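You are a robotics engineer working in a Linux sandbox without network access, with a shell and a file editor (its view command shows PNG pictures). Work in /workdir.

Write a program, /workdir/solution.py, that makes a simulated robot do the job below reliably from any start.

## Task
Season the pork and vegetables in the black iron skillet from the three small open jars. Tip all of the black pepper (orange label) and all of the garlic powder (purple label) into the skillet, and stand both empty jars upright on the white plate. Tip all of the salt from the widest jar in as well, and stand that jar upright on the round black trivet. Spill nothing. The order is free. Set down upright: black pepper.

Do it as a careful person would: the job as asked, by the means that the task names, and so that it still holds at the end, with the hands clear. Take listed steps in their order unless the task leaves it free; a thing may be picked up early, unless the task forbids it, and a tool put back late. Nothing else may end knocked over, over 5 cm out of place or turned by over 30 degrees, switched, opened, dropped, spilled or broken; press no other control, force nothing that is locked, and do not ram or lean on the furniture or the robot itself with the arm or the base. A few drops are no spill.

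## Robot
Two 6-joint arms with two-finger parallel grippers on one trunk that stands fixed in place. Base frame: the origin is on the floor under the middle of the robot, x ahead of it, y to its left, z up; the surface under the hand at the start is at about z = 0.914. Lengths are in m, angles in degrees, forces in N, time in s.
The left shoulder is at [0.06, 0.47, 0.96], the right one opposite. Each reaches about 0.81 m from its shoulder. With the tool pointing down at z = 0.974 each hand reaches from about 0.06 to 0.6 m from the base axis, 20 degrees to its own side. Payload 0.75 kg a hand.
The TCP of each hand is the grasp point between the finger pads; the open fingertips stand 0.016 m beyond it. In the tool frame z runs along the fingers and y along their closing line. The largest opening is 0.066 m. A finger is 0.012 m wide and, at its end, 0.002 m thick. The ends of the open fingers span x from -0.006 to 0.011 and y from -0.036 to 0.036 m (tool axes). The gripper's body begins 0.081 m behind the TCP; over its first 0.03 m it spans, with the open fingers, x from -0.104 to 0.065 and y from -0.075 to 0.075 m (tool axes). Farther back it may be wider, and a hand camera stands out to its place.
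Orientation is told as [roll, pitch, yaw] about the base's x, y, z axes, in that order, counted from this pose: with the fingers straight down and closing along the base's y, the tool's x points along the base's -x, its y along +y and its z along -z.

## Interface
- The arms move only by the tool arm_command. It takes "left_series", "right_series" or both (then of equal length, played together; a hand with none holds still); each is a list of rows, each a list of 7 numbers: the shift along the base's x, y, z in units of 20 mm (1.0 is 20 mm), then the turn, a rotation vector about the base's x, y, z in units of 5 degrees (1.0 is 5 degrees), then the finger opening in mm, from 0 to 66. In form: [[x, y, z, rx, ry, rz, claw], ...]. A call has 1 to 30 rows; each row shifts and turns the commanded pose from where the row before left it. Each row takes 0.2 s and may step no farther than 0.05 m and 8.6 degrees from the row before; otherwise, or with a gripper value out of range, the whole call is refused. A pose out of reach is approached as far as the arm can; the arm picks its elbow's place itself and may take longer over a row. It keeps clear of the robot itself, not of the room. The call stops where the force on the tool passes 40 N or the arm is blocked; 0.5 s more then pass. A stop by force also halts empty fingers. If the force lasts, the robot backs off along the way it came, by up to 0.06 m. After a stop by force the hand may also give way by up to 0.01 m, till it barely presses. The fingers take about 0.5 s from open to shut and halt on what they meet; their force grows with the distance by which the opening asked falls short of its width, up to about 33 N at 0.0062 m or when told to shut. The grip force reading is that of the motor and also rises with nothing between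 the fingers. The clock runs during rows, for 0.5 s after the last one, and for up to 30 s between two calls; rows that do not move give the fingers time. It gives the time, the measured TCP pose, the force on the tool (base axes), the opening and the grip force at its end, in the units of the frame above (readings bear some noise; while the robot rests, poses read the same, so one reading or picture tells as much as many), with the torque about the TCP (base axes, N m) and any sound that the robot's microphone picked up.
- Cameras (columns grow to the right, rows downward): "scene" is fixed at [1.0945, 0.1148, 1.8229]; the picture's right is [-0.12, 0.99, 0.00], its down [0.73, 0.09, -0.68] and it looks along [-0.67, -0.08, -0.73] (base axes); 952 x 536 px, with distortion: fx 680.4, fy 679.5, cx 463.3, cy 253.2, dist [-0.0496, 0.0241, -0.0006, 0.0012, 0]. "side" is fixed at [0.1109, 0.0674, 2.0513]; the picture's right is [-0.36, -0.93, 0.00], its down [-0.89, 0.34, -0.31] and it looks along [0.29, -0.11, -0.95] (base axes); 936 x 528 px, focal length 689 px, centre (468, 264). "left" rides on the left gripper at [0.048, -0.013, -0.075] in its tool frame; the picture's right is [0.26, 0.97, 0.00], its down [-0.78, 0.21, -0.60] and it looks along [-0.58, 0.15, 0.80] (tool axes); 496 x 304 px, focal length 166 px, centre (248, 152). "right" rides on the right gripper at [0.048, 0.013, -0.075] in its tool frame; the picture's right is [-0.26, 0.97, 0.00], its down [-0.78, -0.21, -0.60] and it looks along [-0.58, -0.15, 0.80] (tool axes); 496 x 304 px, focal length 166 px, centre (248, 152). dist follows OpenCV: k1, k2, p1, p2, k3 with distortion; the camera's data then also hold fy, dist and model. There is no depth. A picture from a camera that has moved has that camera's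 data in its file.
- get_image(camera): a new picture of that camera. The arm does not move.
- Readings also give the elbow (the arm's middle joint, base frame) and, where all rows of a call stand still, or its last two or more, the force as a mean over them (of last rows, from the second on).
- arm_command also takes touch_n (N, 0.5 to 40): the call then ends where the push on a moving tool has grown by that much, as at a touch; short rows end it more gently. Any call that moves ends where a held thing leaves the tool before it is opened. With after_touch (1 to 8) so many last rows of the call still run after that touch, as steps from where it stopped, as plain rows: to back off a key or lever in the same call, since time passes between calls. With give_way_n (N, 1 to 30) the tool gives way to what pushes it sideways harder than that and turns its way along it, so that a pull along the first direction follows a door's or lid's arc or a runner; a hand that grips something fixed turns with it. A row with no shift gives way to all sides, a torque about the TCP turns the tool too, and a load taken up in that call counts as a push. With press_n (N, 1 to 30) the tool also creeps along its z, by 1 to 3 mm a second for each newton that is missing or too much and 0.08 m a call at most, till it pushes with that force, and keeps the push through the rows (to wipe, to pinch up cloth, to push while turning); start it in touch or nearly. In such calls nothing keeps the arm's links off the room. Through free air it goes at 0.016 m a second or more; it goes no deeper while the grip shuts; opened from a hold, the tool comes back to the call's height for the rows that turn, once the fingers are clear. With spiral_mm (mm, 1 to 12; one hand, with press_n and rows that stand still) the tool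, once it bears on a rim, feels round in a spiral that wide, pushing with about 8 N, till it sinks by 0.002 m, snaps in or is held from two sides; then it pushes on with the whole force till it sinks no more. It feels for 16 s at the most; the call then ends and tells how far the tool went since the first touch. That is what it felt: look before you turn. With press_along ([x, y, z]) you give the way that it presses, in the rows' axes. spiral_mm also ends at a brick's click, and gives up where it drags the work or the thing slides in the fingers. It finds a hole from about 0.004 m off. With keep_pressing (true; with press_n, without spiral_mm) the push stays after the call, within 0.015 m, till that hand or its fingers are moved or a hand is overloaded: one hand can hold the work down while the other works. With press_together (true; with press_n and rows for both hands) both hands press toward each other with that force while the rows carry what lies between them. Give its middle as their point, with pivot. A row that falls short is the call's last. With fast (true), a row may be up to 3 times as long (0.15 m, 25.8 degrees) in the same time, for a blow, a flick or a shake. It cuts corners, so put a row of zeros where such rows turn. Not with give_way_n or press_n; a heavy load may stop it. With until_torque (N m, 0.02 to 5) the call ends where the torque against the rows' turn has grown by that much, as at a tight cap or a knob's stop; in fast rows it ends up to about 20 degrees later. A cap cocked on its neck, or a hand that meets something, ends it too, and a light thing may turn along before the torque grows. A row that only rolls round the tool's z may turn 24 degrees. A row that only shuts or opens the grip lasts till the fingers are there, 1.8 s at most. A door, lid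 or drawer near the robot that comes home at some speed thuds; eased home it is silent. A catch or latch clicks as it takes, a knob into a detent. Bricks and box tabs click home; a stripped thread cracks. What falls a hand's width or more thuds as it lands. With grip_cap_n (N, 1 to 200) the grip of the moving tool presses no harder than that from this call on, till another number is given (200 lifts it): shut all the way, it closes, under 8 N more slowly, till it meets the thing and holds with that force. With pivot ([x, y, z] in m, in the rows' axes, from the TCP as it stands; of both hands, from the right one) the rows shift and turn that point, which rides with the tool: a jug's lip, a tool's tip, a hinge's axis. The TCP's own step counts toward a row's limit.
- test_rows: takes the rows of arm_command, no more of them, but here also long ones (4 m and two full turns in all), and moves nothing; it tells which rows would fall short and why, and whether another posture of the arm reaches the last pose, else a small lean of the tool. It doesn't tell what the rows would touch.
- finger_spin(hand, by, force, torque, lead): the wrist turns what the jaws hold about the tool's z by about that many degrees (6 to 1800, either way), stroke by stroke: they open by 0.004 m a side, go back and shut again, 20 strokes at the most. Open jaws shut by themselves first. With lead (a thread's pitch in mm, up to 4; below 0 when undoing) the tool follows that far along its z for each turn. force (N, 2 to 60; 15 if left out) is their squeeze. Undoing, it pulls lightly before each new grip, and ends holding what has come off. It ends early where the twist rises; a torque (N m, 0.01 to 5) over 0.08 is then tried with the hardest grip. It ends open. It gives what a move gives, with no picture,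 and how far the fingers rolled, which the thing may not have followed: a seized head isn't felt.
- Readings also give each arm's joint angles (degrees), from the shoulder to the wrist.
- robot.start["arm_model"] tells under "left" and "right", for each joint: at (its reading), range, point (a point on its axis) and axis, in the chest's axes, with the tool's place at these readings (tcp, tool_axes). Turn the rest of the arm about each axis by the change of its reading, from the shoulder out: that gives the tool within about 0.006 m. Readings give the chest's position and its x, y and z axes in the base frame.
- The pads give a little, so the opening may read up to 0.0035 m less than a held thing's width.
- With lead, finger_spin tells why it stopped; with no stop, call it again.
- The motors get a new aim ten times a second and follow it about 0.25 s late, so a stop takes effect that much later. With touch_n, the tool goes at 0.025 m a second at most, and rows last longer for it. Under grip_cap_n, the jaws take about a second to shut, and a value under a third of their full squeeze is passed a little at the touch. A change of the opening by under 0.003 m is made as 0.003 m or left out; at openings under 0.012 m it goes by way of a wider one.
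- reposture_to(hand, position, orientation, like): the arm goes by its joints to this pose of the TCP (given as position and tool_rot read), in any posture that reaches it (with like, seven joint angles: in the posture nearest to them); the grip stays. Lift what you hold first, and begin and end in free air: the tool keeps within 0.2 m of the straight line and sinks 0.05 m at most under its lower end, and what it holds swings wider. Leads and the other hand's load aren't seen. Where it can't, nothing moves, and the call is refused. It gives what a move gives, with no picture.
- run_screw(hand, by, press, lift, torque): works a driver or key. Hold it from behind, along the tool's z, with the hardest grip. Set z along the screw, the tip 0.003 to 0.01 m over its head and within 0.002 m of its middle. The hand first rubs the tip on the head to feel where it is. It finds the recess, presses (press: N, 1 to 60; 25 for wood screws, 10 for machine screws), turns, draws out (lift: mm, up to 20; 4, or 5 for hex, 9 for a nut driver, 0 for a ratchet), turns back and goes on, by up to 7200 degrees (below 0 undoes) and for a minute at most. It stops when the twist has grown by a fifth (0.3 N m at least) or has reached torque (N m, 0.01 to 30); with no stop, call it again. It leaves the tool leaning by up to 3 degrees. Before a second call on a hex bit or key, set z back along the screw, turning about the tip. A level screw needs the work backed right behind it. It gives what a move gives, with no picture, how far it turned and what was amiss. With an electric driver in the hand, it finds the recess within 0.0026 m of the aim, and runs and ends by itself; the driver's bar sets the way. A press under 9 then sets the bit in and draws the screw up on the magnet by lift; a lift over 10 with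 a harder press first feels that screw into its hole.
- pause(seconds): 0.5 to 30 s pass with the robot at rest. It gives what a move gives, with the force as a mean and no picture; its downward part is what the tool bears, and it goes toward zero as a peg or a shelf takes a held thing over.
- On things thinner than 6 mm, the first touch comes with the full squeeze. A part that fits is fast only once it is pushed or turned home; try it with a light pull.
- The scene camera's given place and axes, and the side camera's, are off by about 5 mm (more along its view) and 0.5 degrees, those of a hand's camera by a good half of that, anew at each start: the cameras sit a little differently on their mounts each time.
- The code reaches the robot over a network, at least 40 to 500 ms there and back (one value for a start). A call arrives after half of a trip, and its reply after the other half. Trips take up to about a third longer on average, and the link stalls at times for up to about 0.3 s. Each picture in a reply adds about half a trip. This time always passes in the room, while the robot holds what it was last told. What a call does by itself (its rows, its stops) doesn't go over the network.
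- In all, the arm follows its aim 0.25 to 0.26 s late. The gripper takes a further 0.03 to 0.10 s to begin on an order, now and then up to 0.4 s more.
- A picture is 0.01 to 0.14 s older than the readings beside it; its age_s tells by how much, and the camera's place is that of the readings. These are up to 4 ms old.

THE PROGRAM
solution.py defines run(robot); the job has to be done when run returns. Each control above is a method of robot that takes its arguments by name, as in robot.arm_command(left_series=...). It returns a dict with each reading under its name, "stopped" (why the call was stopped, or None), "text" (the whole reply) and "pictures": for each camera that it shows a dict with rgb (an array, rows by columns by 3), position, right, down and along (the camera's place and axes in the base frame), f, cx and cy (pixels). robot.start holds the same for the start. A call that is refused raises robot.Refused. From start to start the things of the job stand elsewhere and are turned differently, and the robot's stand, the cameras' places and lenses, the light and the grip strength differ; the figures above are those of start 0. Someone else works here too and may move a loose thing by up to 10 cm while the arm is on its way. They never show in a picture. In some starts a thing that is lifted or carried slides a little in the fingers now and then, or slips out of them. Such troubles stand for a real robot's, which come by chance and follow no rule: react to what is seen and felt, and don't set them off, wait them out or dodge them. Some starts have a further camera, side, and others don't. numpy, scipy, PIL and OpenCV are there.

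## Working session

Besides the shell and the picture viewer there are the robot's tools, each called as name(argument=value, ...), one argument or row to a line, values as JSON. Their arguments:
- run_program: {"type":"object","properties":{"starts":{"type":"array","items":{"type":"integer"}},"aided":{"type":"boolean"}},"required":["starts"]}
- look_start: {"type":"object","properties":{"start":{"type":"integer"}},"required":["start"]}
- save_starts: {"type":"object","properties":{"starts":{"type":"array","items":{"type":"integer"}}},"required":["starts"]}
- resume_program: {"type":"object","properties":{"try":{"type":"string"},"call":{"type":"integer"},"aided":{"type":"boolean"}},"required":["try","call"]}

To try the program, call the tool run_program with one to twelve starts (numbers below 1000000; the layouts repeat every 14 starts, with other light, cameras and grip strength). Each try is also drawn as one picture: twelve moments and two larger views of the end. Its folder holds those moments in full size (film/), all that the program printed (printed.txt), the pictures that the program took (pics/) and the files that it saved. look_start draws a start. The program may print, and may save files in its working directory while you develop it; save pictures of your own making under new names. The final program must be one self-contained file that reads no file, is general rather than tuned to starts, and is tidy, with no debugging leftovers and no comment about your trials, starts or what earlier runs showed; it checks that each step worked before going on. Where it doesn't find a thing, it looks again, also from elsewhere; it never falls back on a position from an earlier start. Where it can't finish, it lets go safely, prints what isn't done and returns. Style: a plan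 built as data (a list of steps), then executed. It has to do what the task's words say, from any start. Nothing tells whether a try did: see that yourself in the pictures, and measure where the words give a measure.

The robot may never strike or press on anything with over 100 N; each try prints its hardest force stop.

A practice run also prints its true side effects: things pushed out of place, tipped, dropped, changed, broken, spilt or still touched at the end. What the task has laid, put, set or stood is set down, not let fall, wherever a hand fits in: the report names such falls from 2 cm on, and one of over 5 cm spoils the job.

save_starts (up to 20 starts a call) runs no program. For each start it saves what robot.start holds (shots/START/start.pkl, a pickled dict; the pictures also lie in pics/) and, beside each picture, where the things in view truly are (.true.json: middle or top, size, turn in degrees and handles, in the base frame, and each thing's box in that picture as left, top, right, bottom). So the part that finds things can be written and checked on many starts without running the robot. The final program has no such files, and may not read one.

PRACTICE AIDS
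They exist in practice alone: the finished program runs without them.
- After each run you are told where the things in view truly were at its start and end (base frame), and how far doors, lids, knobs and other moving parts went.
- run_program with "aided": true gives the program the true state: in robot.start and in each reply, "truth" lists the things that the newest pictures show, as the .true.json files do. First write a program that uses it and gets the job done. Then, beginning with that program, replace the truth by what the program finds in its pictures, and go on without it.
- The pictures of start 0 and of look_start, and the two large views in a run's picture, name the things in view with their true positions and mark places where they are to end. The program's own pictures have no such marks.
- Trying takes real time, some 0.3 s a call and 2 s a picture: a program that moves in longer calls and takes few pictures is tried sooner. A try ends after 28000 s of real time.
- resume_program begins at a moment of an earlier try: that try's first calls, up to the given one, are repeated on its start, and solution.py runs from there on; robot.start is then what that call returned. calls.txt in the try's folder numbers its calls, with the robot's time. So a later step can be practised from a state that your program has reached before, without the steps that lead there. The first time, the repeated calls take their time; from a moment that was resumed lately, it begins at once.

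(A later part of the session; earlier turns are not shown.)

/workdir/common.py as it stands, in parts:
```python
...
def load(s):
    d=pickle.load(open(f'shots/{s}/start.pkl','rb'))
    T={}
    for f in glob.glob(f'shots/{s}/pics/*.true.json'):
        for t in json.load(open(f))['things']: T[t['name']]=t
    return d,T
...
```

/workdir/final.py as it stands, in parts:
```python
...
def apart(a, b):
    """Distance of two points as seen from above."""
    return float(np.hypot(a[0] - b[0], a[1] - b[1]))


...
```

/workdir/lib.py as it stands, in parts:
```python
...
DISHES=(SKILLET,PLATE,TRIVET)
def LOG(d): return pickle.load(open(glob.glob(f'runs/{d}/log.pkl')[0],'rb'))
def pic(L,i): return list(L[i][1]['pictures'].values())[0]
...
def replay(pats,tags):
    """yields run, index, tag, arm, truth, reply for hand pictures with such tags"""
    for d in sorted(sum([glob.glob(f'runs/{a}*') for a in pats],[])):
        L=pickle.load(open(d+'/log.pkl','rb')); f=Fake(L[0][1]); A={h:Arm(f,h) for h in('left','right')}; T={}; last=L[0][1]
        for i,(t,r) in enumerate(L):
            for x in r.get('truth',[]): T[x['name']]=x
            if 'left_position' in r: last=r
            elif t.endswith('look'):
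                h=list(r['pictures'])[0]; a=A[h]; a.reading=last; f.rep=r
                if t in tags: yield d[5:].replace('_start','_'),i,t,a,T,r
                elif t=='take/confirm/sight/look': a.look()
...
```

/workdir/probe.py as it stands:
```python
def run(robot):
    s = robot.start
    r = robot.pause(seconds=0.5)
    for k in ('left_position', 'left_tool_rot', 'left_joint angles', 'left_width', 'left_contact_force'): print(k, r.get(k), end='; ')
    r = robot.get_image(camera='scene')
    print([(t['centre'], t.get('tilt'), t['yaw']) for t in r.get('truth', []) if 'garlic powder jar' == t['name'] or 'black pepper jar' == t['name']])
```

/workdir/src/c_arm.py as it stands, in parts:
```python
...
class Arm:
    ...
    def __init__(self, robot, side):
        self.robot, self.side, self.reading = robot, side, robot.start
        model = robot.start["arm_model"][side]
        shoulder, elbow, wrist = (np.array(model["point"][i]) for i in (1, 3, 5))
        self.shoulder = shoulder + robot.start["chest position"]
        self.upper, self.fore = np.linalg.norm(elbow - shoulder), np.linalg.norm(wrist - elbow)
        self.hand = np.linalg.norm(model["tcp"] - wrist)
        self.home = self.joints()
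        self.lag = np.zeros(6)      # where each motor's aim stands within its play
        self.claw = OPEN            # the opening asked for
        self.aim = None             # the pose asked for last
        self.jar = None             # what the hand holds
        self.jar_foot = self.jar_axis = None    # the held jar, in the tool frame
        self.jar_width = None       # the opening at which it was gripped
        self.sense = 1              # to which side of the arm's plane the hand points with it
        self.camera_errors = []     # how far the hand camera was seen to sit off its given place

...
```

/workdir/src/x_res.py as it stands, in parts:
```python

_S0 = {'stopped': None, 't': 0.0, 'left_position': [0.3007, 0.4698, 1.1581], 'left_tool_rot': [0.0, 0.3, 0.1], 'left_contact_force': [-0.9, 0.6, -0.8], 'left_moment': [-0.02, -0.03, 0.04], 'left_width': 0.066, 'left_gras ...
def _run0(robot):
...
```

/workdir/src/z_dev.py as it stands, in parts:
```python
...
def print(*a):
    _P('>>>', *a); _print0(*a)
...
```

```bash
cd /workdir && cat > t_park.py <<'EOF'
from lib import *
for d in sorted(glob.glob('runs/01[0789]*')+glob.glob('runs/02[03]*')):
    L=pickle.load(open(d+'/log.pkl','rb')); s=L[0][1]
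    if 'arm_model' not in s or abs(s['left_position'][1]-0.47)<0.01: continue
    o=d[5:]+' '+str(s['left_joint angles'][5])
    for i,(t,r) in enumerate(L[:-1]):
        if t.endswith('park/follow') and L[i+1][0]!=t and r['left_position'][2]>1.15 and apart(r['left_position'],s['left_position'])<0.08 and abs(r['right_position'][1]+0.47)<0.02 and 'stand' not in t and i<len(L)*0.7:
            o+=' | %s %s w%.0f'%(((np.subtract(r['left_position'],s['left_position']))*1000).round(0),r['left_tool_rot'],r['left_joint angles'][5])
    print(o)
EOF
python3 t_park.py; awk '{printf "%s:%s:%s ", $1,$2,substr($4,1,1)}' runs/024_start200/calls.txt | cut -d' ' -f13-130; ls runs/024_start200/pics | grep png | sed 's/.png//' | sed -n 17,75p | tr '\n' ' '
```

```text
010_start612345 124.3 | [ 2. -6. -6.] [1.7, 1.7, 0.0] w126
017_start1 123.8 | [ 3. -6. -2.] [0.7, 1.2, 0.0] w125 | [ 6. -7. -4.] [0.1, 2.5, 1.1] w126
017_start10 123.3 | [ 3. -3. -3.] [1.3, 1.9, 0.0] w125 | [ 4. -6. -4.] [1.8, 2.0, 0.1] w126 | [ 3. -5. -3.] [1.5, 1.7, -1.4] w125 | [ 2. -5. -1.] [1.3, 1.8, -0.2] w126 | [ 3. -4. -2.] [1.5, 1.8, -0.3] w126 | [ 2. -4. -3.] [1.4, 2.2, 0.1] w126
017_start2 123.6 | [20. -5.  3.] [0.4, -0.3, -8.8] w126
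017_start9 125.5 | [  7.  -6. -11.] [1.3, 1.6, -1.0] w125
018_start10 123.3 | [ 5. -3. -3.] [1.3, 2.1, 0.3] w126
018_start2 123.6 | [ 4. -4. -5.] [1.7, 2.1, -0.2] w126
018_start6 125.6 | [ 9. -4. -6.] [-0.1, 1.9, 1.8] w125
018_start9 125.5 | [ 6. -5. -9.] [1.5, 1.0, -0.7] w126 | [  4.  -5. -10.] [1.8, 1.3, -0.8] w126
019_start1 123.8 | [ 6. -5. -2.] [0.2, 2.1, 1.0] w125 | [ 5. -6. -4.] [0.4, 2.3, 0.8] w125
019_start12 121.6 | [ 4. -3. 11.] [-0.5, 1.8, -0.8] w126 | [ 2. -5. -4.] [1.2, 1.9, 0.1] w123 | [ 3. -7. -4.] [1.3, 1.8, -0.2] w123
023_start2 123.6 | [ 3. -4. -2.] [0.9, 1.9, -0.2] w126
023_start9 125.5 | [ 8. -4. -8.] [0.8, 1.3, -2.3] w126
13:22.4:a 14:27.4:a 15:27.5:g 16:27.8:g 17:29.9:g 18:35.6:a 19:35.7:g 20:37.3:a 21:38.1:a 22:38.3:g 23:41.0:a 24:41.2:g 25:42.5:a 26:43.3:a 27:43.5:g 28:45.6:a 29:48.1:a 30:49.8:a 31:51.1:a 32:57.8:a 33:63.0:a 34:63.2:g 35:63.4:g 36:89.9:a 37:92.2:a 38:92.3:g 39:93.8:a 40:94.0:g 41:96.6:a 42:96.8:g 43:98.9:a 44:105.5:a 45:108.7:a 46:108.9:g 47:109.2:g 48:109.4:g 49:115.8:a 50:115.9:g 51:116.2:g 52:117.6:g 53:121.5:a 54:127.5:a 55:130.1:p 56:136.8:a 57:138.0:a 58:138.2:g 59:138.4:g 60:142.7:a 61:142.8:g 62:143.1:g 63:144.6:g 64:149.2:a 65:155.3:a 66:157.9:p 67:164.6:a 68:165.9:a 69:166.1:g 70:166.3:g 71:169.9:a 72:170.1:g 73:170.3:g 74:171.4:g 75:176.1:a 76:181.9:a 77:184.6:p 78:191.2:a 79:192.6:a 80:192.8:g 81:193.0:g 82:201.3:a 83:202.2:a 84:202.3:g 85:202.6:g 86:203.9:g 87:209.1:a 88:209.3:g 89:209.5:g 90:211.2:g 91:211.5:g 92:211.8:g 93:213.3:a 94:215.2:a 95:216.2:a 96:217.1:a 97:217.9:a 98:219.0:a 99:220.0:a 100:220.8:a 101:221.9:a 102:222.7:a 103:223.8:a 104:226.4:a 105:228.9:a 106:229.0:g 107:231.2:a 108:231.3:g 109:231.5:g 110:237.7:a 111:237.8:g 112:238.1:g 113:239.7:g 114:245.0:a 115:245.1:g 116:246.7:a 117:247.5:a 118:247.7:g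 119:250.3:a 120:251.1:a 121:251.3:g 122:253.6:a 123:256.8:a 124:257.0:g 125:257.3:g 126:257.5:g 127:261.3:a 128:261.4:g 129:261.7:g 130:262.8:g
017_scene 018_side 019_left 022_left 025_left 028_left 031_left 041_scene 042_side 046_left 048_left 051_left 056_left 057_scene 058_side 061_scene 062_side 063_left 071_scene 072_side 074_scene 075_side 076_left 084_scene 085_side 087_scene 088_side 089_left 097_scene 098_side 101_scene 102_side 103_left 105_scene 106_side 107_left 108_left 109_left 124_left 126_scene 127_side 129_scene 130_side 131_left 133_left 136_left 140_left 143_left 144_scene 145_side 147_scene 148_side 149_left 156_scene 157_side 159_scene 160_side 161_left 163_scene 
```

```bash
cd /workdir && python3 - <<'EOF'
import json,numpy as np
from scipy.spatial.transform import Rotation
for n in ('056','063','076','089','103'):
    j=json.load(open(f'runs/024_start200/pics/{n}_left.json')); print(n,j['position'],j['along'])
EOF
```

```text
056 [0.6427, 0.3834, 1.1497] [-0.008, -0.2075, -0.9782]
063 [0.5273, 0.0538, 1.1792] [-0.0219, -0.2256, -0.974]
076 [0.5324, 0.049, 1.1474] [-0.0784, -0.1968, -0.9773]
089 [0.5319, 0.0506, 1.1484] [-0.0728, -0.199, -0.9773]
103 [0.4081, 0.349, 1.1495] [-0.0001, -0.2301, -0.9732]
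```

resume_program(
  try="024_start200",
  call=57,
  aided=true,
)

```text
start 200: the program ran to its end; ended at 139 s after 2 calls; force stops 0; side effects: pepper jar is still touched; picture: runs/027_start200/film.png
truly, at the start (base frame, m): coarse salt jar middle [0.608, -0.2, 0.954], turned 32.0 degrees; iron skillet middle [0.623, 0.0, 0.945], turned 0.0 degrees; trivet middle [0.546, -0.358, 0.923], turned -171.0 degrees; garlic powder jar middle [0.653, 0.185, 0.957], turned 59.0 degrees; side plate middle [0.505, 0.26, 0.924], turned -90.0 degrees; black pepper jar middle [0.661, 0.302, 0.957], turned -105.0 degrees; oven mode dial middle [0.367, -0.63, 0.812], turned to 0.0 degrees (shut 0.0, open 270.0); rice glass middle [0.54, -0.75, 0.96], turned -90.0 degrees
truly, at the end (base frame, m): coarse salt jar middle [0.608, -0.2, 0.954], turned 32.0 degrees; iron skillet middle [0.623, 0.0, 0.945], turned 0.0 degrees; trivet middle [0.546, -0.358, 0.923], turned -171.0 degrees; garlic powder jar middle [0.653, 0.185, 0.957], turned 59.0 degrees; side plate middle [0.505, 0.26, 0.924], turned -90.0 degrees; black pepper jar middle [0.527, 0.031, 1.129], turned 170.0 degrees; smoked pork chunk middle [0.559, 0.047, 0.928], turned -90.0 degrees; carrot slice middle [0.51, 0.0, 0.925], turned -90.0 degrees; smoked pork chunk middle [0.521, -0.051, 0.928], turned -90.0 degrees; onion sliver middle [0.611, 0.019, 0.923], turned -90.0 degrees; onion piece middle [0.569, -0.054, 0.924], turned -84.0 degrees; onion piece middle [0.589, -0.046, 0.922], turned -90.0 degrees; black pepper cap middle [0.77, -0.1, 0.922], turned -90.0 degrees; garlic powder cap middle [0.77, -0.18, 0.922], turned -90.0 degrees; oven mode dial middle [0.367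, -0.63, 0.812], turned to 0.0 degrees (shut 0.0, open 270.0); spoon rest middle [0.84, 0.16, 0.928], turned -2.0 degrees
truly, parts that move: oven mode dial turns from 0 (shut) to 270 (open) degrees: 0 at the start, 0 to 0 on the way, 0 at the end
left_position [0.5225, 0.0361, 1.1348]; left_tool_rot [-2.4, 42.4, 120.2]; left_joint angles [39.7, 37.0, 0.0, 29.8, 11.6, 72.2, 161.4]; left_width 0.038; left_contact_force [-19.2, 17.5, -13.2]; [([0.653, 0.185, 0.957], 0, 59.0), ([0.527, 0.031, 1.129], 10, 170.0)]
```

```bash
cd /workdir && for r in 022_start11 021_start11 018_start8 015_start2 015_start5 023_start5; do echo $r; grep -h " tip/move\| tip/hover/swing" runs/$r/out.txt | head -6 | cut -c1-125 | sed 's/follow//'; done
```

```text
022_start11
24 tip/hover/swing/ t320.6 l 12 d [ -83.9 -193.    11. ] at [ 0.4822 -0.0137  1.0931] F [-16.2, 16.8, -8.0] w 0.037 
28 tip/move/ t325.5 l 14 d [ 76.5 -40.   -3.9] at [ 0.5553 -0.0578  1.0856] F [-18.3, 12.9, -1.9] w 0.037 
29 tip/move/ t331.9 l 29 d [-25.7 -24.7  -4.5] at [ 0.5368 -0.0823  1.0788] F [8.3, -7.2, 1.7] w 0.037 
31 tip/move/ t341.0 l 30 d [-38.2  62.2  45. ] at [ 0.5002 -0.0216  1.1107] F [-5.8, 7.5, -9.3] w 0.037 
32 tip/move/ t342.2 l 3 d [-20.5   3.7  -0.4] at [ 0.4768 -0.0154  1.1291] F [-17.7, 19.8, -13.4] w 0.037 
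021_start11
44 tip/hover/swing/ t388.4 l 12 d [ -86.4 -201.2   31.9] at [ 0.4846 -0.0169  1.1111] F [-18.7, 17.7, -9.6] w 0.0379 
53 tip/hover/swing/ t404.5 l 30 d [  78.6 -477.2  -79.9] at [ 0.4913 -0.0053  1.1004] F [-16.8, 16.2, -8.4] w 0.0378 
54 tip/hover/swing/ t405.2 l 1 d [ -6.8 -13.   -4.1] at [ 0.4842 -0.0182  1.0945] F [-16.4, 17.2, -8.4] w 0.0378 
55 tip/move/ t409.5 l 17 d [ 84.3 -24.1  14.7] at [ 0.5673 -0.0459  1.1079] F [-18.7, 13.0, -2.4] w 0.0378 
56 tip/move/ t415.3 l 26 d [-38.3 -15.9  19.4] at [ 0.5394 -0.0647  1.1012] F [19.8, -17.5, -5.0] w 0.0378 
58 tip/move/ t424.4 l 30 d [-32.2  51.    6.1] at [ 0.5058 -0.0128  1.1094] F [1.5, -0.4, -8.3] w 0.0378 
018_start8
43 tip/hover/swing/ t111.8 l 21 d [ -99.  -357.2    8.6] at [0.5049 0.0037 1.0892] F [-18.0, 16.7, -10.0] w 0.0381 
49 tip/hover/swing/ t128.6 l 30 d [  91.7 -468.9 -102. ] at [0.5047 0.003  1.0788] F [-16.8, 15.6, -7.6] w 0.0378 
50 tip/move/ t133.0 l 17 d [ 66.8 -15.    1.6] at [ 0.5711 -0.0157  1.0836] F [2.2, -1.6, 5.1] w 0.0378 
51 tip/move/ t138.5 l 24 d [-38.  -14.7   7.1] at [ 0.5363 -0.0288  1.0886] F [3.0, -2.3, 4.2] w 0.0378 
53 tip/move/ t147.9 l 30 d [-27.2  36.2  33.1] at [0.5097 0.0062 1.1154] F [-14.7, 13.8, -11.2] w 0.0378 
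54 tip/move/ t149.1 l 1 d [-6.9  0.7 -0.1] at [0.5035 0.0075 1.1129] F [-10.5, 9.8, -10.1] w 0.0378 
015_start2
37 tip/hover/swing/ t106.0 l 16 d [-140.  -246.2    3.7] at [0.5172 0.0324 1.0737] F [5.5, -5.4, 6.1] w 0.0385 
41 tip/move/ t113.2 l 16 d [ 40.8 -78.3  -4.4] at [ 0.5571 -0.0427  1.0633] F [-14.8, 20.4, -3.4] w 0.0385 
42 tip/move/ t117.9 l 20 d [47.2  6.6 -2.8] at [ 0.6024 -0.0409  1.0673] F [4.2, -5.5, 4.6] w 0.0385 
44 tip/move/ t127.5 l 30 d [-87.9  71.5  36.9] at [0.5171 0.0282 1.0816] F [-1.0, -0.5, -7.0] w 0.0385 
45 tip/move/ t128.5 l 1 d [-1.8  7.  -0.1] at [0.5159 0.0353 1.0814] F [-2.5, 1.7, -9.2] w 0.0385 
117 tip/hover/swing/ t316.8 l 26 d [ -50.8 -458.9    7.3] at [0.5258 0.0264 1.0854] F [-22.2, 17.7, -11.8] w 0.038 
015_start5
108 tip/hover/swing/ t436.3 l 10 d [-118.5 -143.8   -0.3] at [ 0.4691 -0.0088  1.0692] F [24.3, -24.6, 8.9] w 0.0381 
112 tip/move/ t444.5 l 15 d [ 87.  -46.5 -15. ] at [ 0.5487 -0.0518  1.0729] F [-22.7, 16.9, -4.5] w 0.0381 
113 tip/move/ t450.5 l 25 d [ -8.6 -50.9 -12. ] at [ 0.5446 -0.1015  1.0664] F [5.4, -5.9, 4.3] w 0.0378 
115 tip/move/ t460.6 l 30 d [-69.2  97.4  35.2] at [ 0.4781 -0.0069  1.0735] F [5.6, -4.5, -6.2] w 0.0381 
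116 tip/move/ t461.9 l 1 d [-6.5  1.8  2.5] at [ 0.4706 -0.0052  1.0795] F [-4.4, 5.2, -11.1] w 0.0381 
166 tip/hover/swing/ t574.0 r 16 d [-117.7  247.1  -13. ] at [ 0.4975 -0.0617  1.0752] F [-3.5, -4.5, 0.2] w 0.0501 
023_start5
21 tip/hover/swing/ t58.5 l 22 d [-149.9 -359.6  -17.8] at [ 0.461  -0.012   1.0692] F [-18.4, 20.8, -11.7] w 0.0363 
24 tip/move/ t65.4 l 14 d [ 87.4 -41.8   0.6] at [ 0.5448 -0.0555  1.065 ] F [-22.2, 18.2, -3.9] w 0.0363 
25 tip/move/ t71.3 l 23 d [-15.5 -42.1  -4.3] at [ 0.5358 -0.0965  1.068 ] F [3.1, -2.6, 3.8] w 0.0363 
27 tip/move/ t81.4 l 30 d [-61.2  87.3  36.4] at [ 0.4767 -0.0133  1.0781] F [-3.9, 4.9, -10.8] w 0.0366 
28 tip/move/ t82.7 l 1 d [-6.6  1.8 -0.1] at [ 0.4694 -0.0111  1.0817] F [-7.4, 8.7, -12.1] w 0.0366 
70 tip/hover/swing/ t164.8 l 10 d [-123.7 -146.4   -0.8] at [ 0.4635 -0.0128  1.0683] F [23.5, -24.5, 9.4] w 0.0375 
```

resume_program(
  try="024_start200",
  call=54,
  aided=true,
)

```text
start 200: the program ran to its end; ended at 129 s after 2 calls; force stops 0; side effects: pepper jar tipped; pepper jar is still touched; picture: runs/028_start200/film.png
truly, at the start (base frame, m): coarse salt jar middle [0.608, -0.2, 0.954], turned 32.0 degrees; iron skillet middle [0.623, 0.0, 0.945], turned 0.0 degrees; trivet middle [0.546, -0.358, 0.923], turned -171.0 degrees; garlic powder jar middle [0.653, 0.185, 0.957], turned 59.0 degrees; side plate middle [0.505, 0.26, 0.924], turned -90.0 degrees; black pepper jar middle [0.661, 0.302, 0.957], turned -105.0 degrees; oven mode dial middle [0.367, -0.63, 0.812], turned to 0.0 degrees (shut 0.0, open 270.0); rice glass middle [0.54, -0.75, 0.96], turned -90.0 degrees
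truly, at the end (base frame, m): coarse salt jar middle [0.608, -0.2, 0.954], turned 32.0 degrees; iron skillet middle [0.623, 0.0, 0.945], turned 0.0 degrees; trivet middle [0.546, -0.358, 0.923], turned -171.0 degrees; garlic powder jar middle [0.653, 0.185, 0.957], turned 59.0 degrees; side plate middle [0.505, 0.26, 0.924], turned -90.0 degrees; black pepper jar middle [0.589, -0.043, 1.074], turned 65.0 degrees; onion piece middle [0.57, -0.054, 0.925], turned -83.0 degrees; onion piece middle [0.589, -0.046, 0.922], turned -90.0 degrees; smoked pork chunk middle [0.521, -0.051, 0.928], turned -90.0 degrees; onion sliver middle [0.611, 0.019, 0.923], turned -90.0 degrees; carrot slice middle [0.51, 0.0, 0.925], turned -90.0 degrees; smoked pork chunk middle [0.559, 0.047, 0.928], turned -90.0 degrees; black pepper cap middle [0.77, -0.1, 0.922], turned -90.0 degrees; garlic powder cap middle [0.77, -0.18, 0.922], turned -90.0 degrees; coarse salt cap middle [0.77, -0.28, 0.922], turned -90.0 degrees; stock jug middle [0.93, 0.0, 0.986], turned 110.0 degrees
truly, parts that move: oven mode dial turns from 0 (shut) to 270 (open) degrees: 0 at the start, 0 to 0 on the way, 0 at the end
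left_position [0.5933, -0.0286, 1.0735]; left_tool_rot [-155.8, -71.9, 94.8]; left_joint angles [37.3, 48.9, 0.0, 59.7, 146.1, 41.4, -138.9]; left_width 0.038; left_contact_force [7.0, -5.6, -1.8]; [([0.653, 0.185, 0.957], 0, 59.0), ([0.589, -0.043, 1.074], 153, 65.0)]
```

```bash
cd /workdir && ls && cat build.sh && wc -l src/*.py && cat src/a_head.py src/c_arm.py
```

```text
__pycache__
an2.py
build.sh
cand.pkl
col.py
common.py
crop_held.py
crops.py
ed.py
ev1.py
ev2.py
ev3.py
exp1.py
exp2.py
exp3.py
explib.py
fall.pkl
final.py
fing.py
geo.py
hc.py
kin.py
lib.py
mk_fall.py
mont.py
mv.py
ov.py
pics
probe.py
runs
sh.py
shots
simplan.py
sol_v1.py
solution.py
src
src_bak_0633
src_bak_0912
start0
summ.py
t_az.py
t_chk.py
t_col.py
t_dish.py
t_emp.py
t_ev.py
t_ev2.py
t_f11.py
t_fall.py
t_fall2.py
t_fall3.py
t_fall4.py
t_fall5.py
t_fall6.py
t_fall7.py
t_fing.py
t_fing2.py
t_fit.py
t_hov.py
t_hz.py
t_hz2.py
t_init.py
t_init2.py
t_map.py
t_marg.py
t_moved.py
t_occ.py
t_on.py
t_park.py
t_ring.py
t_salt.py
t_sd.py
t_sk.py
t_slide.py
t_tip.py
t_um.py
t_v.py
t_wg.py
unwrap.py
v
#!/bin/sh
cd /workdir
cat src/a_head.py src/b_vision.py src/c_arm.py src/d_plan.py src/e_job.py > final.py
if [ "$1" = final ]; then cp final.py solution.py; else cat final.py src/z_dev.py > solution.py; fi
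python3 -m py_compile solution.py && wc -l solution.py
    84 src/a_head.py
   368 src/b_vision.py
   258 src/c_arm.py
   160 src/d_plan.py
   404 src/e_job.py
    55 src/x_lay.py
    16 src/x_move.py
    14 src/x_neck.py
     6 src/x_noside.py
    12 src/x_res.py
    15 src/x_res2.py
    20 src/x_top.py
    74 src/z_dev.py
  1486 total
"""Season the skillet from three open jars and stand the empty jars on plate and trivet.

The fixed cameras give a rough map of the counter. Each jar is then taken from the side
with the hand camera on top, so that the camera guides the grasp and looks into the held
jar. A roll of the wrist tips the jar over the skillet; it is set down by feel.

The plan is a list of steps. A step whose check fails raises a Setback and is tried again:
a moved thing is sought anew, a jar that has slid is gripped anew, a fallen one is righted.
"""
from collections import Counter, deque
from dataclasses import dataclass
from itertools import product, takewhile

import cv2
import numpy as np
from scipy.spatial.transform import Rotation

COUNTER_Z = 0.914
UP = np.array([0.0, 0.0, 1.0])
UPRIGHT = np.eye(3)                     # a stance: its third column runs from foot to rim
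WORK_AREA = ((0.22, -0.60), (0.88, 0.64))       # two corners


@dataclass(frozen=True)
class Kind:
    """A round thing. Heights count from its foot; the rim is the circle that is seen."""
    name: str
    radius: float
    height: float
    rim_radius: float
    rim_height: float
    floor: float = 0.0      # dishes: the height at which things rest on them
    colours: tuple = ()     # of a dish; of a jar's ring, label, label's inside, label's hem and grains


# Colours are red, green and blue in percent of the counter's.
PEPPER = Kind("black pepper jar", 0.020, 0.086, 0.0176, 0.071, colours=(
    (33, 33, 33), (90, 68, 43), (43, 37, 29), (70, 55, 37), (28, 28, 28)))
GARLIC = Kind("garlic powder jar", 0.020, 0.086, 0.0176, 0.071, colours=(
    (58, 53, 76), (52, 46, 66), (39, 35, 46), (49, 43, 64), (64, 59, 47)))
SALT = Kind("salt jar", 0.027, 0.080, 0.0245, 0.066, colours=(
    (120, 122, 128), (90, 91, 95), (61, 63, 67), (37, 41, 49), (68, 72, 77)))
SKILLET = Kind("skillet", 0.130, 0.049, 0.129, 0.048, floor=0.006)
PLATE = Kind("plate", 0.100, 0.020, 0.0995, 0.019, floor=0.008, colours=(117, 120, 127))
TRIVET = Kind("trivet", 0.090, 0.018, 0.090, 0.014, floor=0.018, colours=(47, 47, 49))
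JARS = (PEPPER, GARLIC, SALT)
DESTINATION = {PEPPER: PLATE, GARLIC: PLATE, SALT: TRIVET}
LABEL_HEIGHTS = (0.025, 0.031, 0.057)   # lower edge, top of the hem, upper edge
LABEL_ARC = 200


# ---------------------------------------------------------------- geometry

def turn(rotvec):
    return cv2.Rodrigues(np.asarray(rotvec, float))[0]


def rotvec_of(matrix):
    return Rotation.from_matrix(matrix).as_rotvec()


def heading(azimuth):
    a = np.radians(azimuth)
    return np.array([np.cos(a), np.sin(a), 0.0])


def lying(azimuth):
    """The stance of a jar on its side, with its mouth toward the azimuth."""
    return np.column_stack([-UP, heading(azimuth + 90), heading(azimuth)])


def spokes(count):
    a = np.arange(count) * 2 * np.pi / count
    return np.stack([np.cos(a), np.sin(a), np.zeros(count)], axis=1)


def at_height(point, z):
    return np.array([point[0], point[1], z])


def apart(a, b):
    """Distance of two points as seen from above."""
    return float(np.hypot(a[0] - b[0], a[1] - b[1]))


# ---------------------------------------------------------------- arms

# A pose is [x, y, z, azimuth, pitch, roll]: the fingers point along the azimuth and by the
# pitch below the level. A roll of 180 or -180 degrees puts the hand camera on top.
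# Joints are [waist, upper arm's elevation, elbow's bend, forearm roll, wrist bend, wrist roll].

OPEN = 0.066
JOINT_LOW = np.radians([-120, 12, 38, -165, 14, -165])      # also keeps elbow and wrist bent
JOINT_HIGH = np.radians([120, 150, 160, 165, 120, 165])
STRETCHED = np.radians(12)      # the least bend of the elbow that is ever asked for
JOINT_PLAY = np.radians([0.12, 1.05, 0.55, 0.15, 0.15, 0.15])   # how far friction makes each lag
HAND_BALLS = np.array([                 # x, y, z in the tool frame, and radius
    (0, -0.055, -0.095, 0.025), (0, 0, -0.095, 0.025), (0, 0.055, -0.095, 0.025),
    (0, 0, -0.13, 0.035), (0, 0, -0.17, 0.035), (0, 0, -0.2, 0.035),
    (-0.05, 0, -0.125, 0.02), (-0.087, 0, -0.115, 0.028), (0.048, 0, -0.08, 0.024)])
FINGER_BALLS = np.array([               # y counts outward from the pad
    (0, 0.001, 0.012, 0.005), (0, 0.004, 0.0, 0.007), (0, 0.008, -0.014, 0.01),
    (0, 0.013, -0.03, 0.014), (0, 0.02, -0.055, 0.022)])
FINGER_CORNERS = np.array([
    (0.009, -0.002, 0.019), (-0.008, -0.002, 0.019), (0.009, 0.006, 0.019), (0.018, 0.028, -0.025),
    (0.022, 0.048, -0.05), (0.02, 0.06, -0.07), (0.02, -0.002, -0.07), (-0.02, -0.002, -0.07),
    (-0.02, 0.06, -0.07)])
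FINGER_EDGE = np.linspace((-0.0188, 0.0055, -0.03), (-0.0052, 0.0013, 0.01), 20)   # toward the gap
CUBE = np.array(list(product((-1, 1), repeat=3)))
ALONG_FOREARM = np.array([[0.0, 0, 1], [0, 1, 0], [-1, 0, 0]])     # tool axes with a straight wrist


class Setback(Exception):
    """A step did not work out. The remedy names steps to take before it is tried again."""

    def __init__(self, reason, remedy=()):
        super().__init__(reason)
        self.remedy = remedy


def pose_at(position, azimuth, pitch, roll):
    return np.array([*position, azimuth, pitch, roll], float)


def moved(pose, shift):
    return np.concatenate([pose[:3] + shift, pose[3:]])


def axes_of(pose):
    return Rotation.from_euler("ZYX", pose[3:], degrees=True).as_matrix() @ ALONG_FOREARM


def between(*poses):
    """Closely spaced poses on straight lines through the given ones."""
    dense = [poses[0]]
    for start, end in zip(poses, poses[1:]):
        count = max(np.linalg.norm(end[:3] - start[:3]) / 0.02, np.abs(end[3:] - start[3:]).max() / 6)
        dense.extend(np.linspace(start, end, int(np.ceil(count)) + 1)[1:])
    return dense


def strain(joints):
    """By how many degrees the worst joint leaves its comfortable range."""
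    return float(np.degrees(np.maximum(JOINT_LOW - joints, joints - JOINT_HIGH).max().clip(0)))


class Arm:
    """One arm: its kinematics, its shape, and moves that make up for the joints' friction."""

    def __init__(self, robot, side):
        self.robot, self.side, self.reading = robot, side, robot.start
        model = robot.start["arm_model"][side]
        shoulder, elbow, wrist = (np.array(model["point"][i]) for i in (1, 3, 5))
        self.shoulder = shoulder + robot.start["chest position"]
        self.upper, self.fore = np.linalg.norm(elbow - shoulder), np.linalg.norm(wrist - elbow)
        self.hand = np.linalg.norm(model["tcp"] - wrist)
        self.home = self.joints()
        self.lag = np.zeros(6)      # where each motor's aim stands within its play
        self.claw = OPEN            # the opening asked for
        self.aim = None             # the pose asked for last
        self.jar = None             # what the hand holds
        self.jar_foot = self.jar_axis = None    # the held jar, in the tool frame
        self.jar_width = None       # the opening at which it was gripped
        self.sense = 1              # to which side of the arm's plane the hand points with it
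        self.camera_errors = []     # how far the hand camera was seen to sit off its given place

    def position(self):
        return np.array(self.reading[self.side + "_position"], float)

    def axes(self):
        angles = self.reading[self.side + "_tool_rot"]
        return Rotation.from_euler("xyz", angles, degrees=True).as_matrix() * [-1, 1, -1]

    def pose(self):
        angles = Rotation.from_matrix(self.axes() @ ALONG_FOREARM.T).as_euler("ZYX", degrees=True)
        return pose_at(self.position(), *angles)

    def width(self):
        return self.reading[self.side + "_width"]

    def upward_force(self):
        return self.reading[self.side + "_contact_force"][2]

    def joints(self):
        return self.solve(self.position(), self.axes())

    def parked(self):
        return np.abs(self.joints() - self.home).max() < 0.1

    def bearing(self, point):
        return np.degrees(np.arctan2(point[1] - self.shoulder[1], point[0] - self.shoulder[0]))

    def solve(self, position, axes):
        """The joints for a place of the tool. Beyond reach the elbow's bend is negative."""
        x, y, z = position - self.hand * axes[:, 2] - self.shoulder
        span = x * x + y * y + z * z
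        cosine = (span - self.upper ** 2 - self.fore ** 2) / (2 * self.upper * self.fore)
        bend = np.arccos(np.clip(cosine, -1, 1)) - 4 * max(cosine - 1, 0)
        waist = np.arctan2(y, x)
        elevation = np.arctan2(z, np.hypot(x, y)) + np.arctan2(
            self.fore * np.sin(bend), self.upper + self.fore * np.cos(bend))
        m = (turn((0, 0, waist)) @ turn((0, bend - elevation, 0))).T @ axes @ ALONG_FOREARM.T
        return np.array([waist, elevation, bend, np.arctan2(m[1, 0], -m[2, 0]),
                         np.arccos(np.clip(m[0, 0], -1, 1)), np.arctan2(m[0, 1], m[0, 2])])

    def route(self, *poses):
        return np.array([self.solve(pose[:3], axes_of(pose)) for pose in between(*poses)])

    def place(self, joints):
        """The tool's position and axes, and the elbow's position."""
        waist, elevation, bend, roll, wrist, spin = joints
        plane = turn((0, 0, waist))
        elbow = self.shoulder + self.upper * plane @ [np.cos(elevation), 0, np.sin(elevation)]
        forearm = plane @ turn((0, bend - elevation, 0))
        axes = forearm @ turn((roll, 0, 0)) @ turn((0, wrist, 0)) @ turn((spin, 0, 0)) @ ALONG_FOREARM
        return elbow + self.fore * forearm[:, 0] + self.hand * axes[:, 2], axes, elbow

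    def balls(self, joints, opening):
        """Hand and forearm as balls: rows of x, y, z, radius."""
        position, axes, elbow = self.place(joints)
        finger = FINGER_BALLS + [0, opening / 2, 0, 0]
        local = np.vstack([HAND_BALLS, finger, finger * [1, -1, 1, 1]])
        forearm = np.linspace(position - self.hand * axes[:, 2], elbow, 7)[1:]
        return np.vstack([np.column_stack([position + local[:, :3] @ axes.T, local[:, 3]]),
                          np.column_stack([forearm, np.full(len(forearm), 0.035)])])

    def jar_line(self, position=None, axes=None):
        """The foot and the axis of the held jar, with the tool at that place or as it stands."""
        if position is None:
            position, axes = self.position(), self.axes()
        return position + axes @ self.jar_foot, axes @ self.jar_axis

    def upright_pitch(self):
        """The hand's pitch at which the held jar is upright."""
        return np.degrees(np.arcsin(-self.jar_axis[2]))

    def holds_neck(self):
        """The opening shrinks when the held jar slides down till its ring rests on the fingers."""
        return self.width() < self.jar_width - 0.002

    def feel_jar(self):
        """Learns from the opening whether the held jar is gone or hangs by its neck."""
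        if self.width() < self.jar.radius:
            lost, self.jar = self.jar, None
            raise Setback(f"the {lost.name} slipped out of the fingers")
        if self.holds_neck():
            self.jar_foot = (0.003 - self.jar.rim_height) * self.jar_axis

    def solids(self):
        """The corners of convex solids that cover the whole arm."""
        joints = self.joints()
        upper_arm = np.vstack([end + 0.035 * CUBE for end in (self.shoulder, self.place(joints)[2])])
        return [upper_arm, *self.jar_solids(),
                *(ball[:3] + ball[3] * CUBE for ball in self.balls(joints, self.width()))]

    def jar_solids(self):
        if self.jar is None:
            return []
        foot, axis = self.jar_line()
        return [np.vstack([foot + axis * height + spokes(12) * (self.jar.radius + 0.003)
                           for height in (0.0, self.jar.rim_height)])]

    def on_finger(self, points, sense):
        """Where points given for a finger lie in the room."""
        return self.position() + (points + [0, self.width() / 2, 0]) * [1, sense, 1] @ self.axes().T

    def gauge_camera(self, view):
        """Notes how far the hand camera sits off its given place, by how it sees the open fingers."""
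        span = np.arange(-0.007, 0.0071, 0.00035)
        shifts = np.array(list(product(span, span, [0.0])))
        moves = (shifts @ self.axes().T)[:, None]
        contrasts = []
        for sense in (1, -1):
            edges = [self.on_finger(FINGER_EDGE + [0, out, 0], sense) for out in (-0.0008, 0.0008)]
            gap, finger = (view.sample(view.light, edge + moves) for edge in edges)
            contrasts.append(np.tanh(gap - finger).mean(axis=1))
        best = np.argmax(np.sum(contrasts, axis=0))
        if min(contrast[best] for contrast in contrasts) > 0.4:
            self.camera_errors.append(shifts[best])

    def look(self, past_jar=False):
        """A view from the hand camera, with the fingers marked, and the held jar if it is in the way."""
        view = View(self.robot.get_image(camera=self.side)["pictures"][self.side])
        if self.width() > OPEN - 0.002:
            self.gauge_camera(view)
        if self.camera_errors:
            view.position -= self.axes() @ np.median(self.camera_errors, axis=0)
        view.hide([self.on_finger(FINGER_CORNERS, sense) for sense in (1, -1)])
        if past_jar:
            view.hide(self.jar_solids())
        return view

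    def call(self, method, **arguments):
        try:
            self.reading = getattr(self.robot, method)(**arguments)
        except self.robot.Refused as refusal:
            raise Setback(f"the {self.side} arm refused a move: {refusal}") from None
        return self.reading

    def follow(self, route, speed):
        """Runs along the joint route, at so many metres a second at the most."""
        if route[:, 2].min() < STRETCHED:
            raise Setback(f"the goal is out of the {self.side} arm's reach")
        joints, rows = self.joints(), []
        position, axes, _ = self.place(joints + self.lag)
        for goal in route:
            self.lag = np.clip(self.lag + 8 * (goal - joints), -JOINT_PLAY, JOINT_PLAY)
            next_position, next_axes, _ = self.place(goal + self.lag)
            shift, spin = next_position - position, np.degrees(rotvec_of(next_axes @ axes.T))
            count = int(max(np.linalg.norm(shift) / (0.2 * speed), np.linalg.norm(spin) / 8)) + 1
            rows += [[*map(float, shift / count / 0.02), *map(float, spin / count / 5),
                      self.claw * 1000]] * count
            joints, position, axes = goal, next_position, next_axes
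        for first in range(0, len(rows), 30):
            self.call("arm_command", **{self.side + "_series": rows[first:first + 30]})
            if self.jar is not None:
                self.feel_jar()
            if self.reading["stopped"]:
                self.lag = np.zeros(6)
                raise Setback(f"the {self.side} arm was stopped: {self.reading['stopped']}")
        self.arrived(route[-1])

    def arrived(self, joints):
        position, axes, _ = self.place(joints)
        if (np.linalg.norm(self.position() - position) > 0.04
                or np.linalg.norm(rotvec_of(self.axes() @ axes.T)) > np.radians(10)):
            raise Setback(f"the {self.side} arm fell short of its goal")

    def move(self, *poses, speed=0.12, within=None):
        """Goes in straight lines through the poses; corrects till it is within that of the last."""
        route = self.route(self.aim, *poses)
        self.follow(route[1:] if len(route) > 1 else route, speed)
        self.aim = poses[-1]
        for _ in range(3):
            if within is None or np.linalg.norm(self.position() - self.aim[:3]) <= within:
                break
            self.follow(route[-1:], speed)

    def set_claw(self, *openings):
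        self.claw = openings[-1]
        rows = [[0.0] * 6 + [opening * 1000] for opening in (*openings, self.claw, self.claw)]
        self.call("arm_command", **{self.side + "_series": rows})
```

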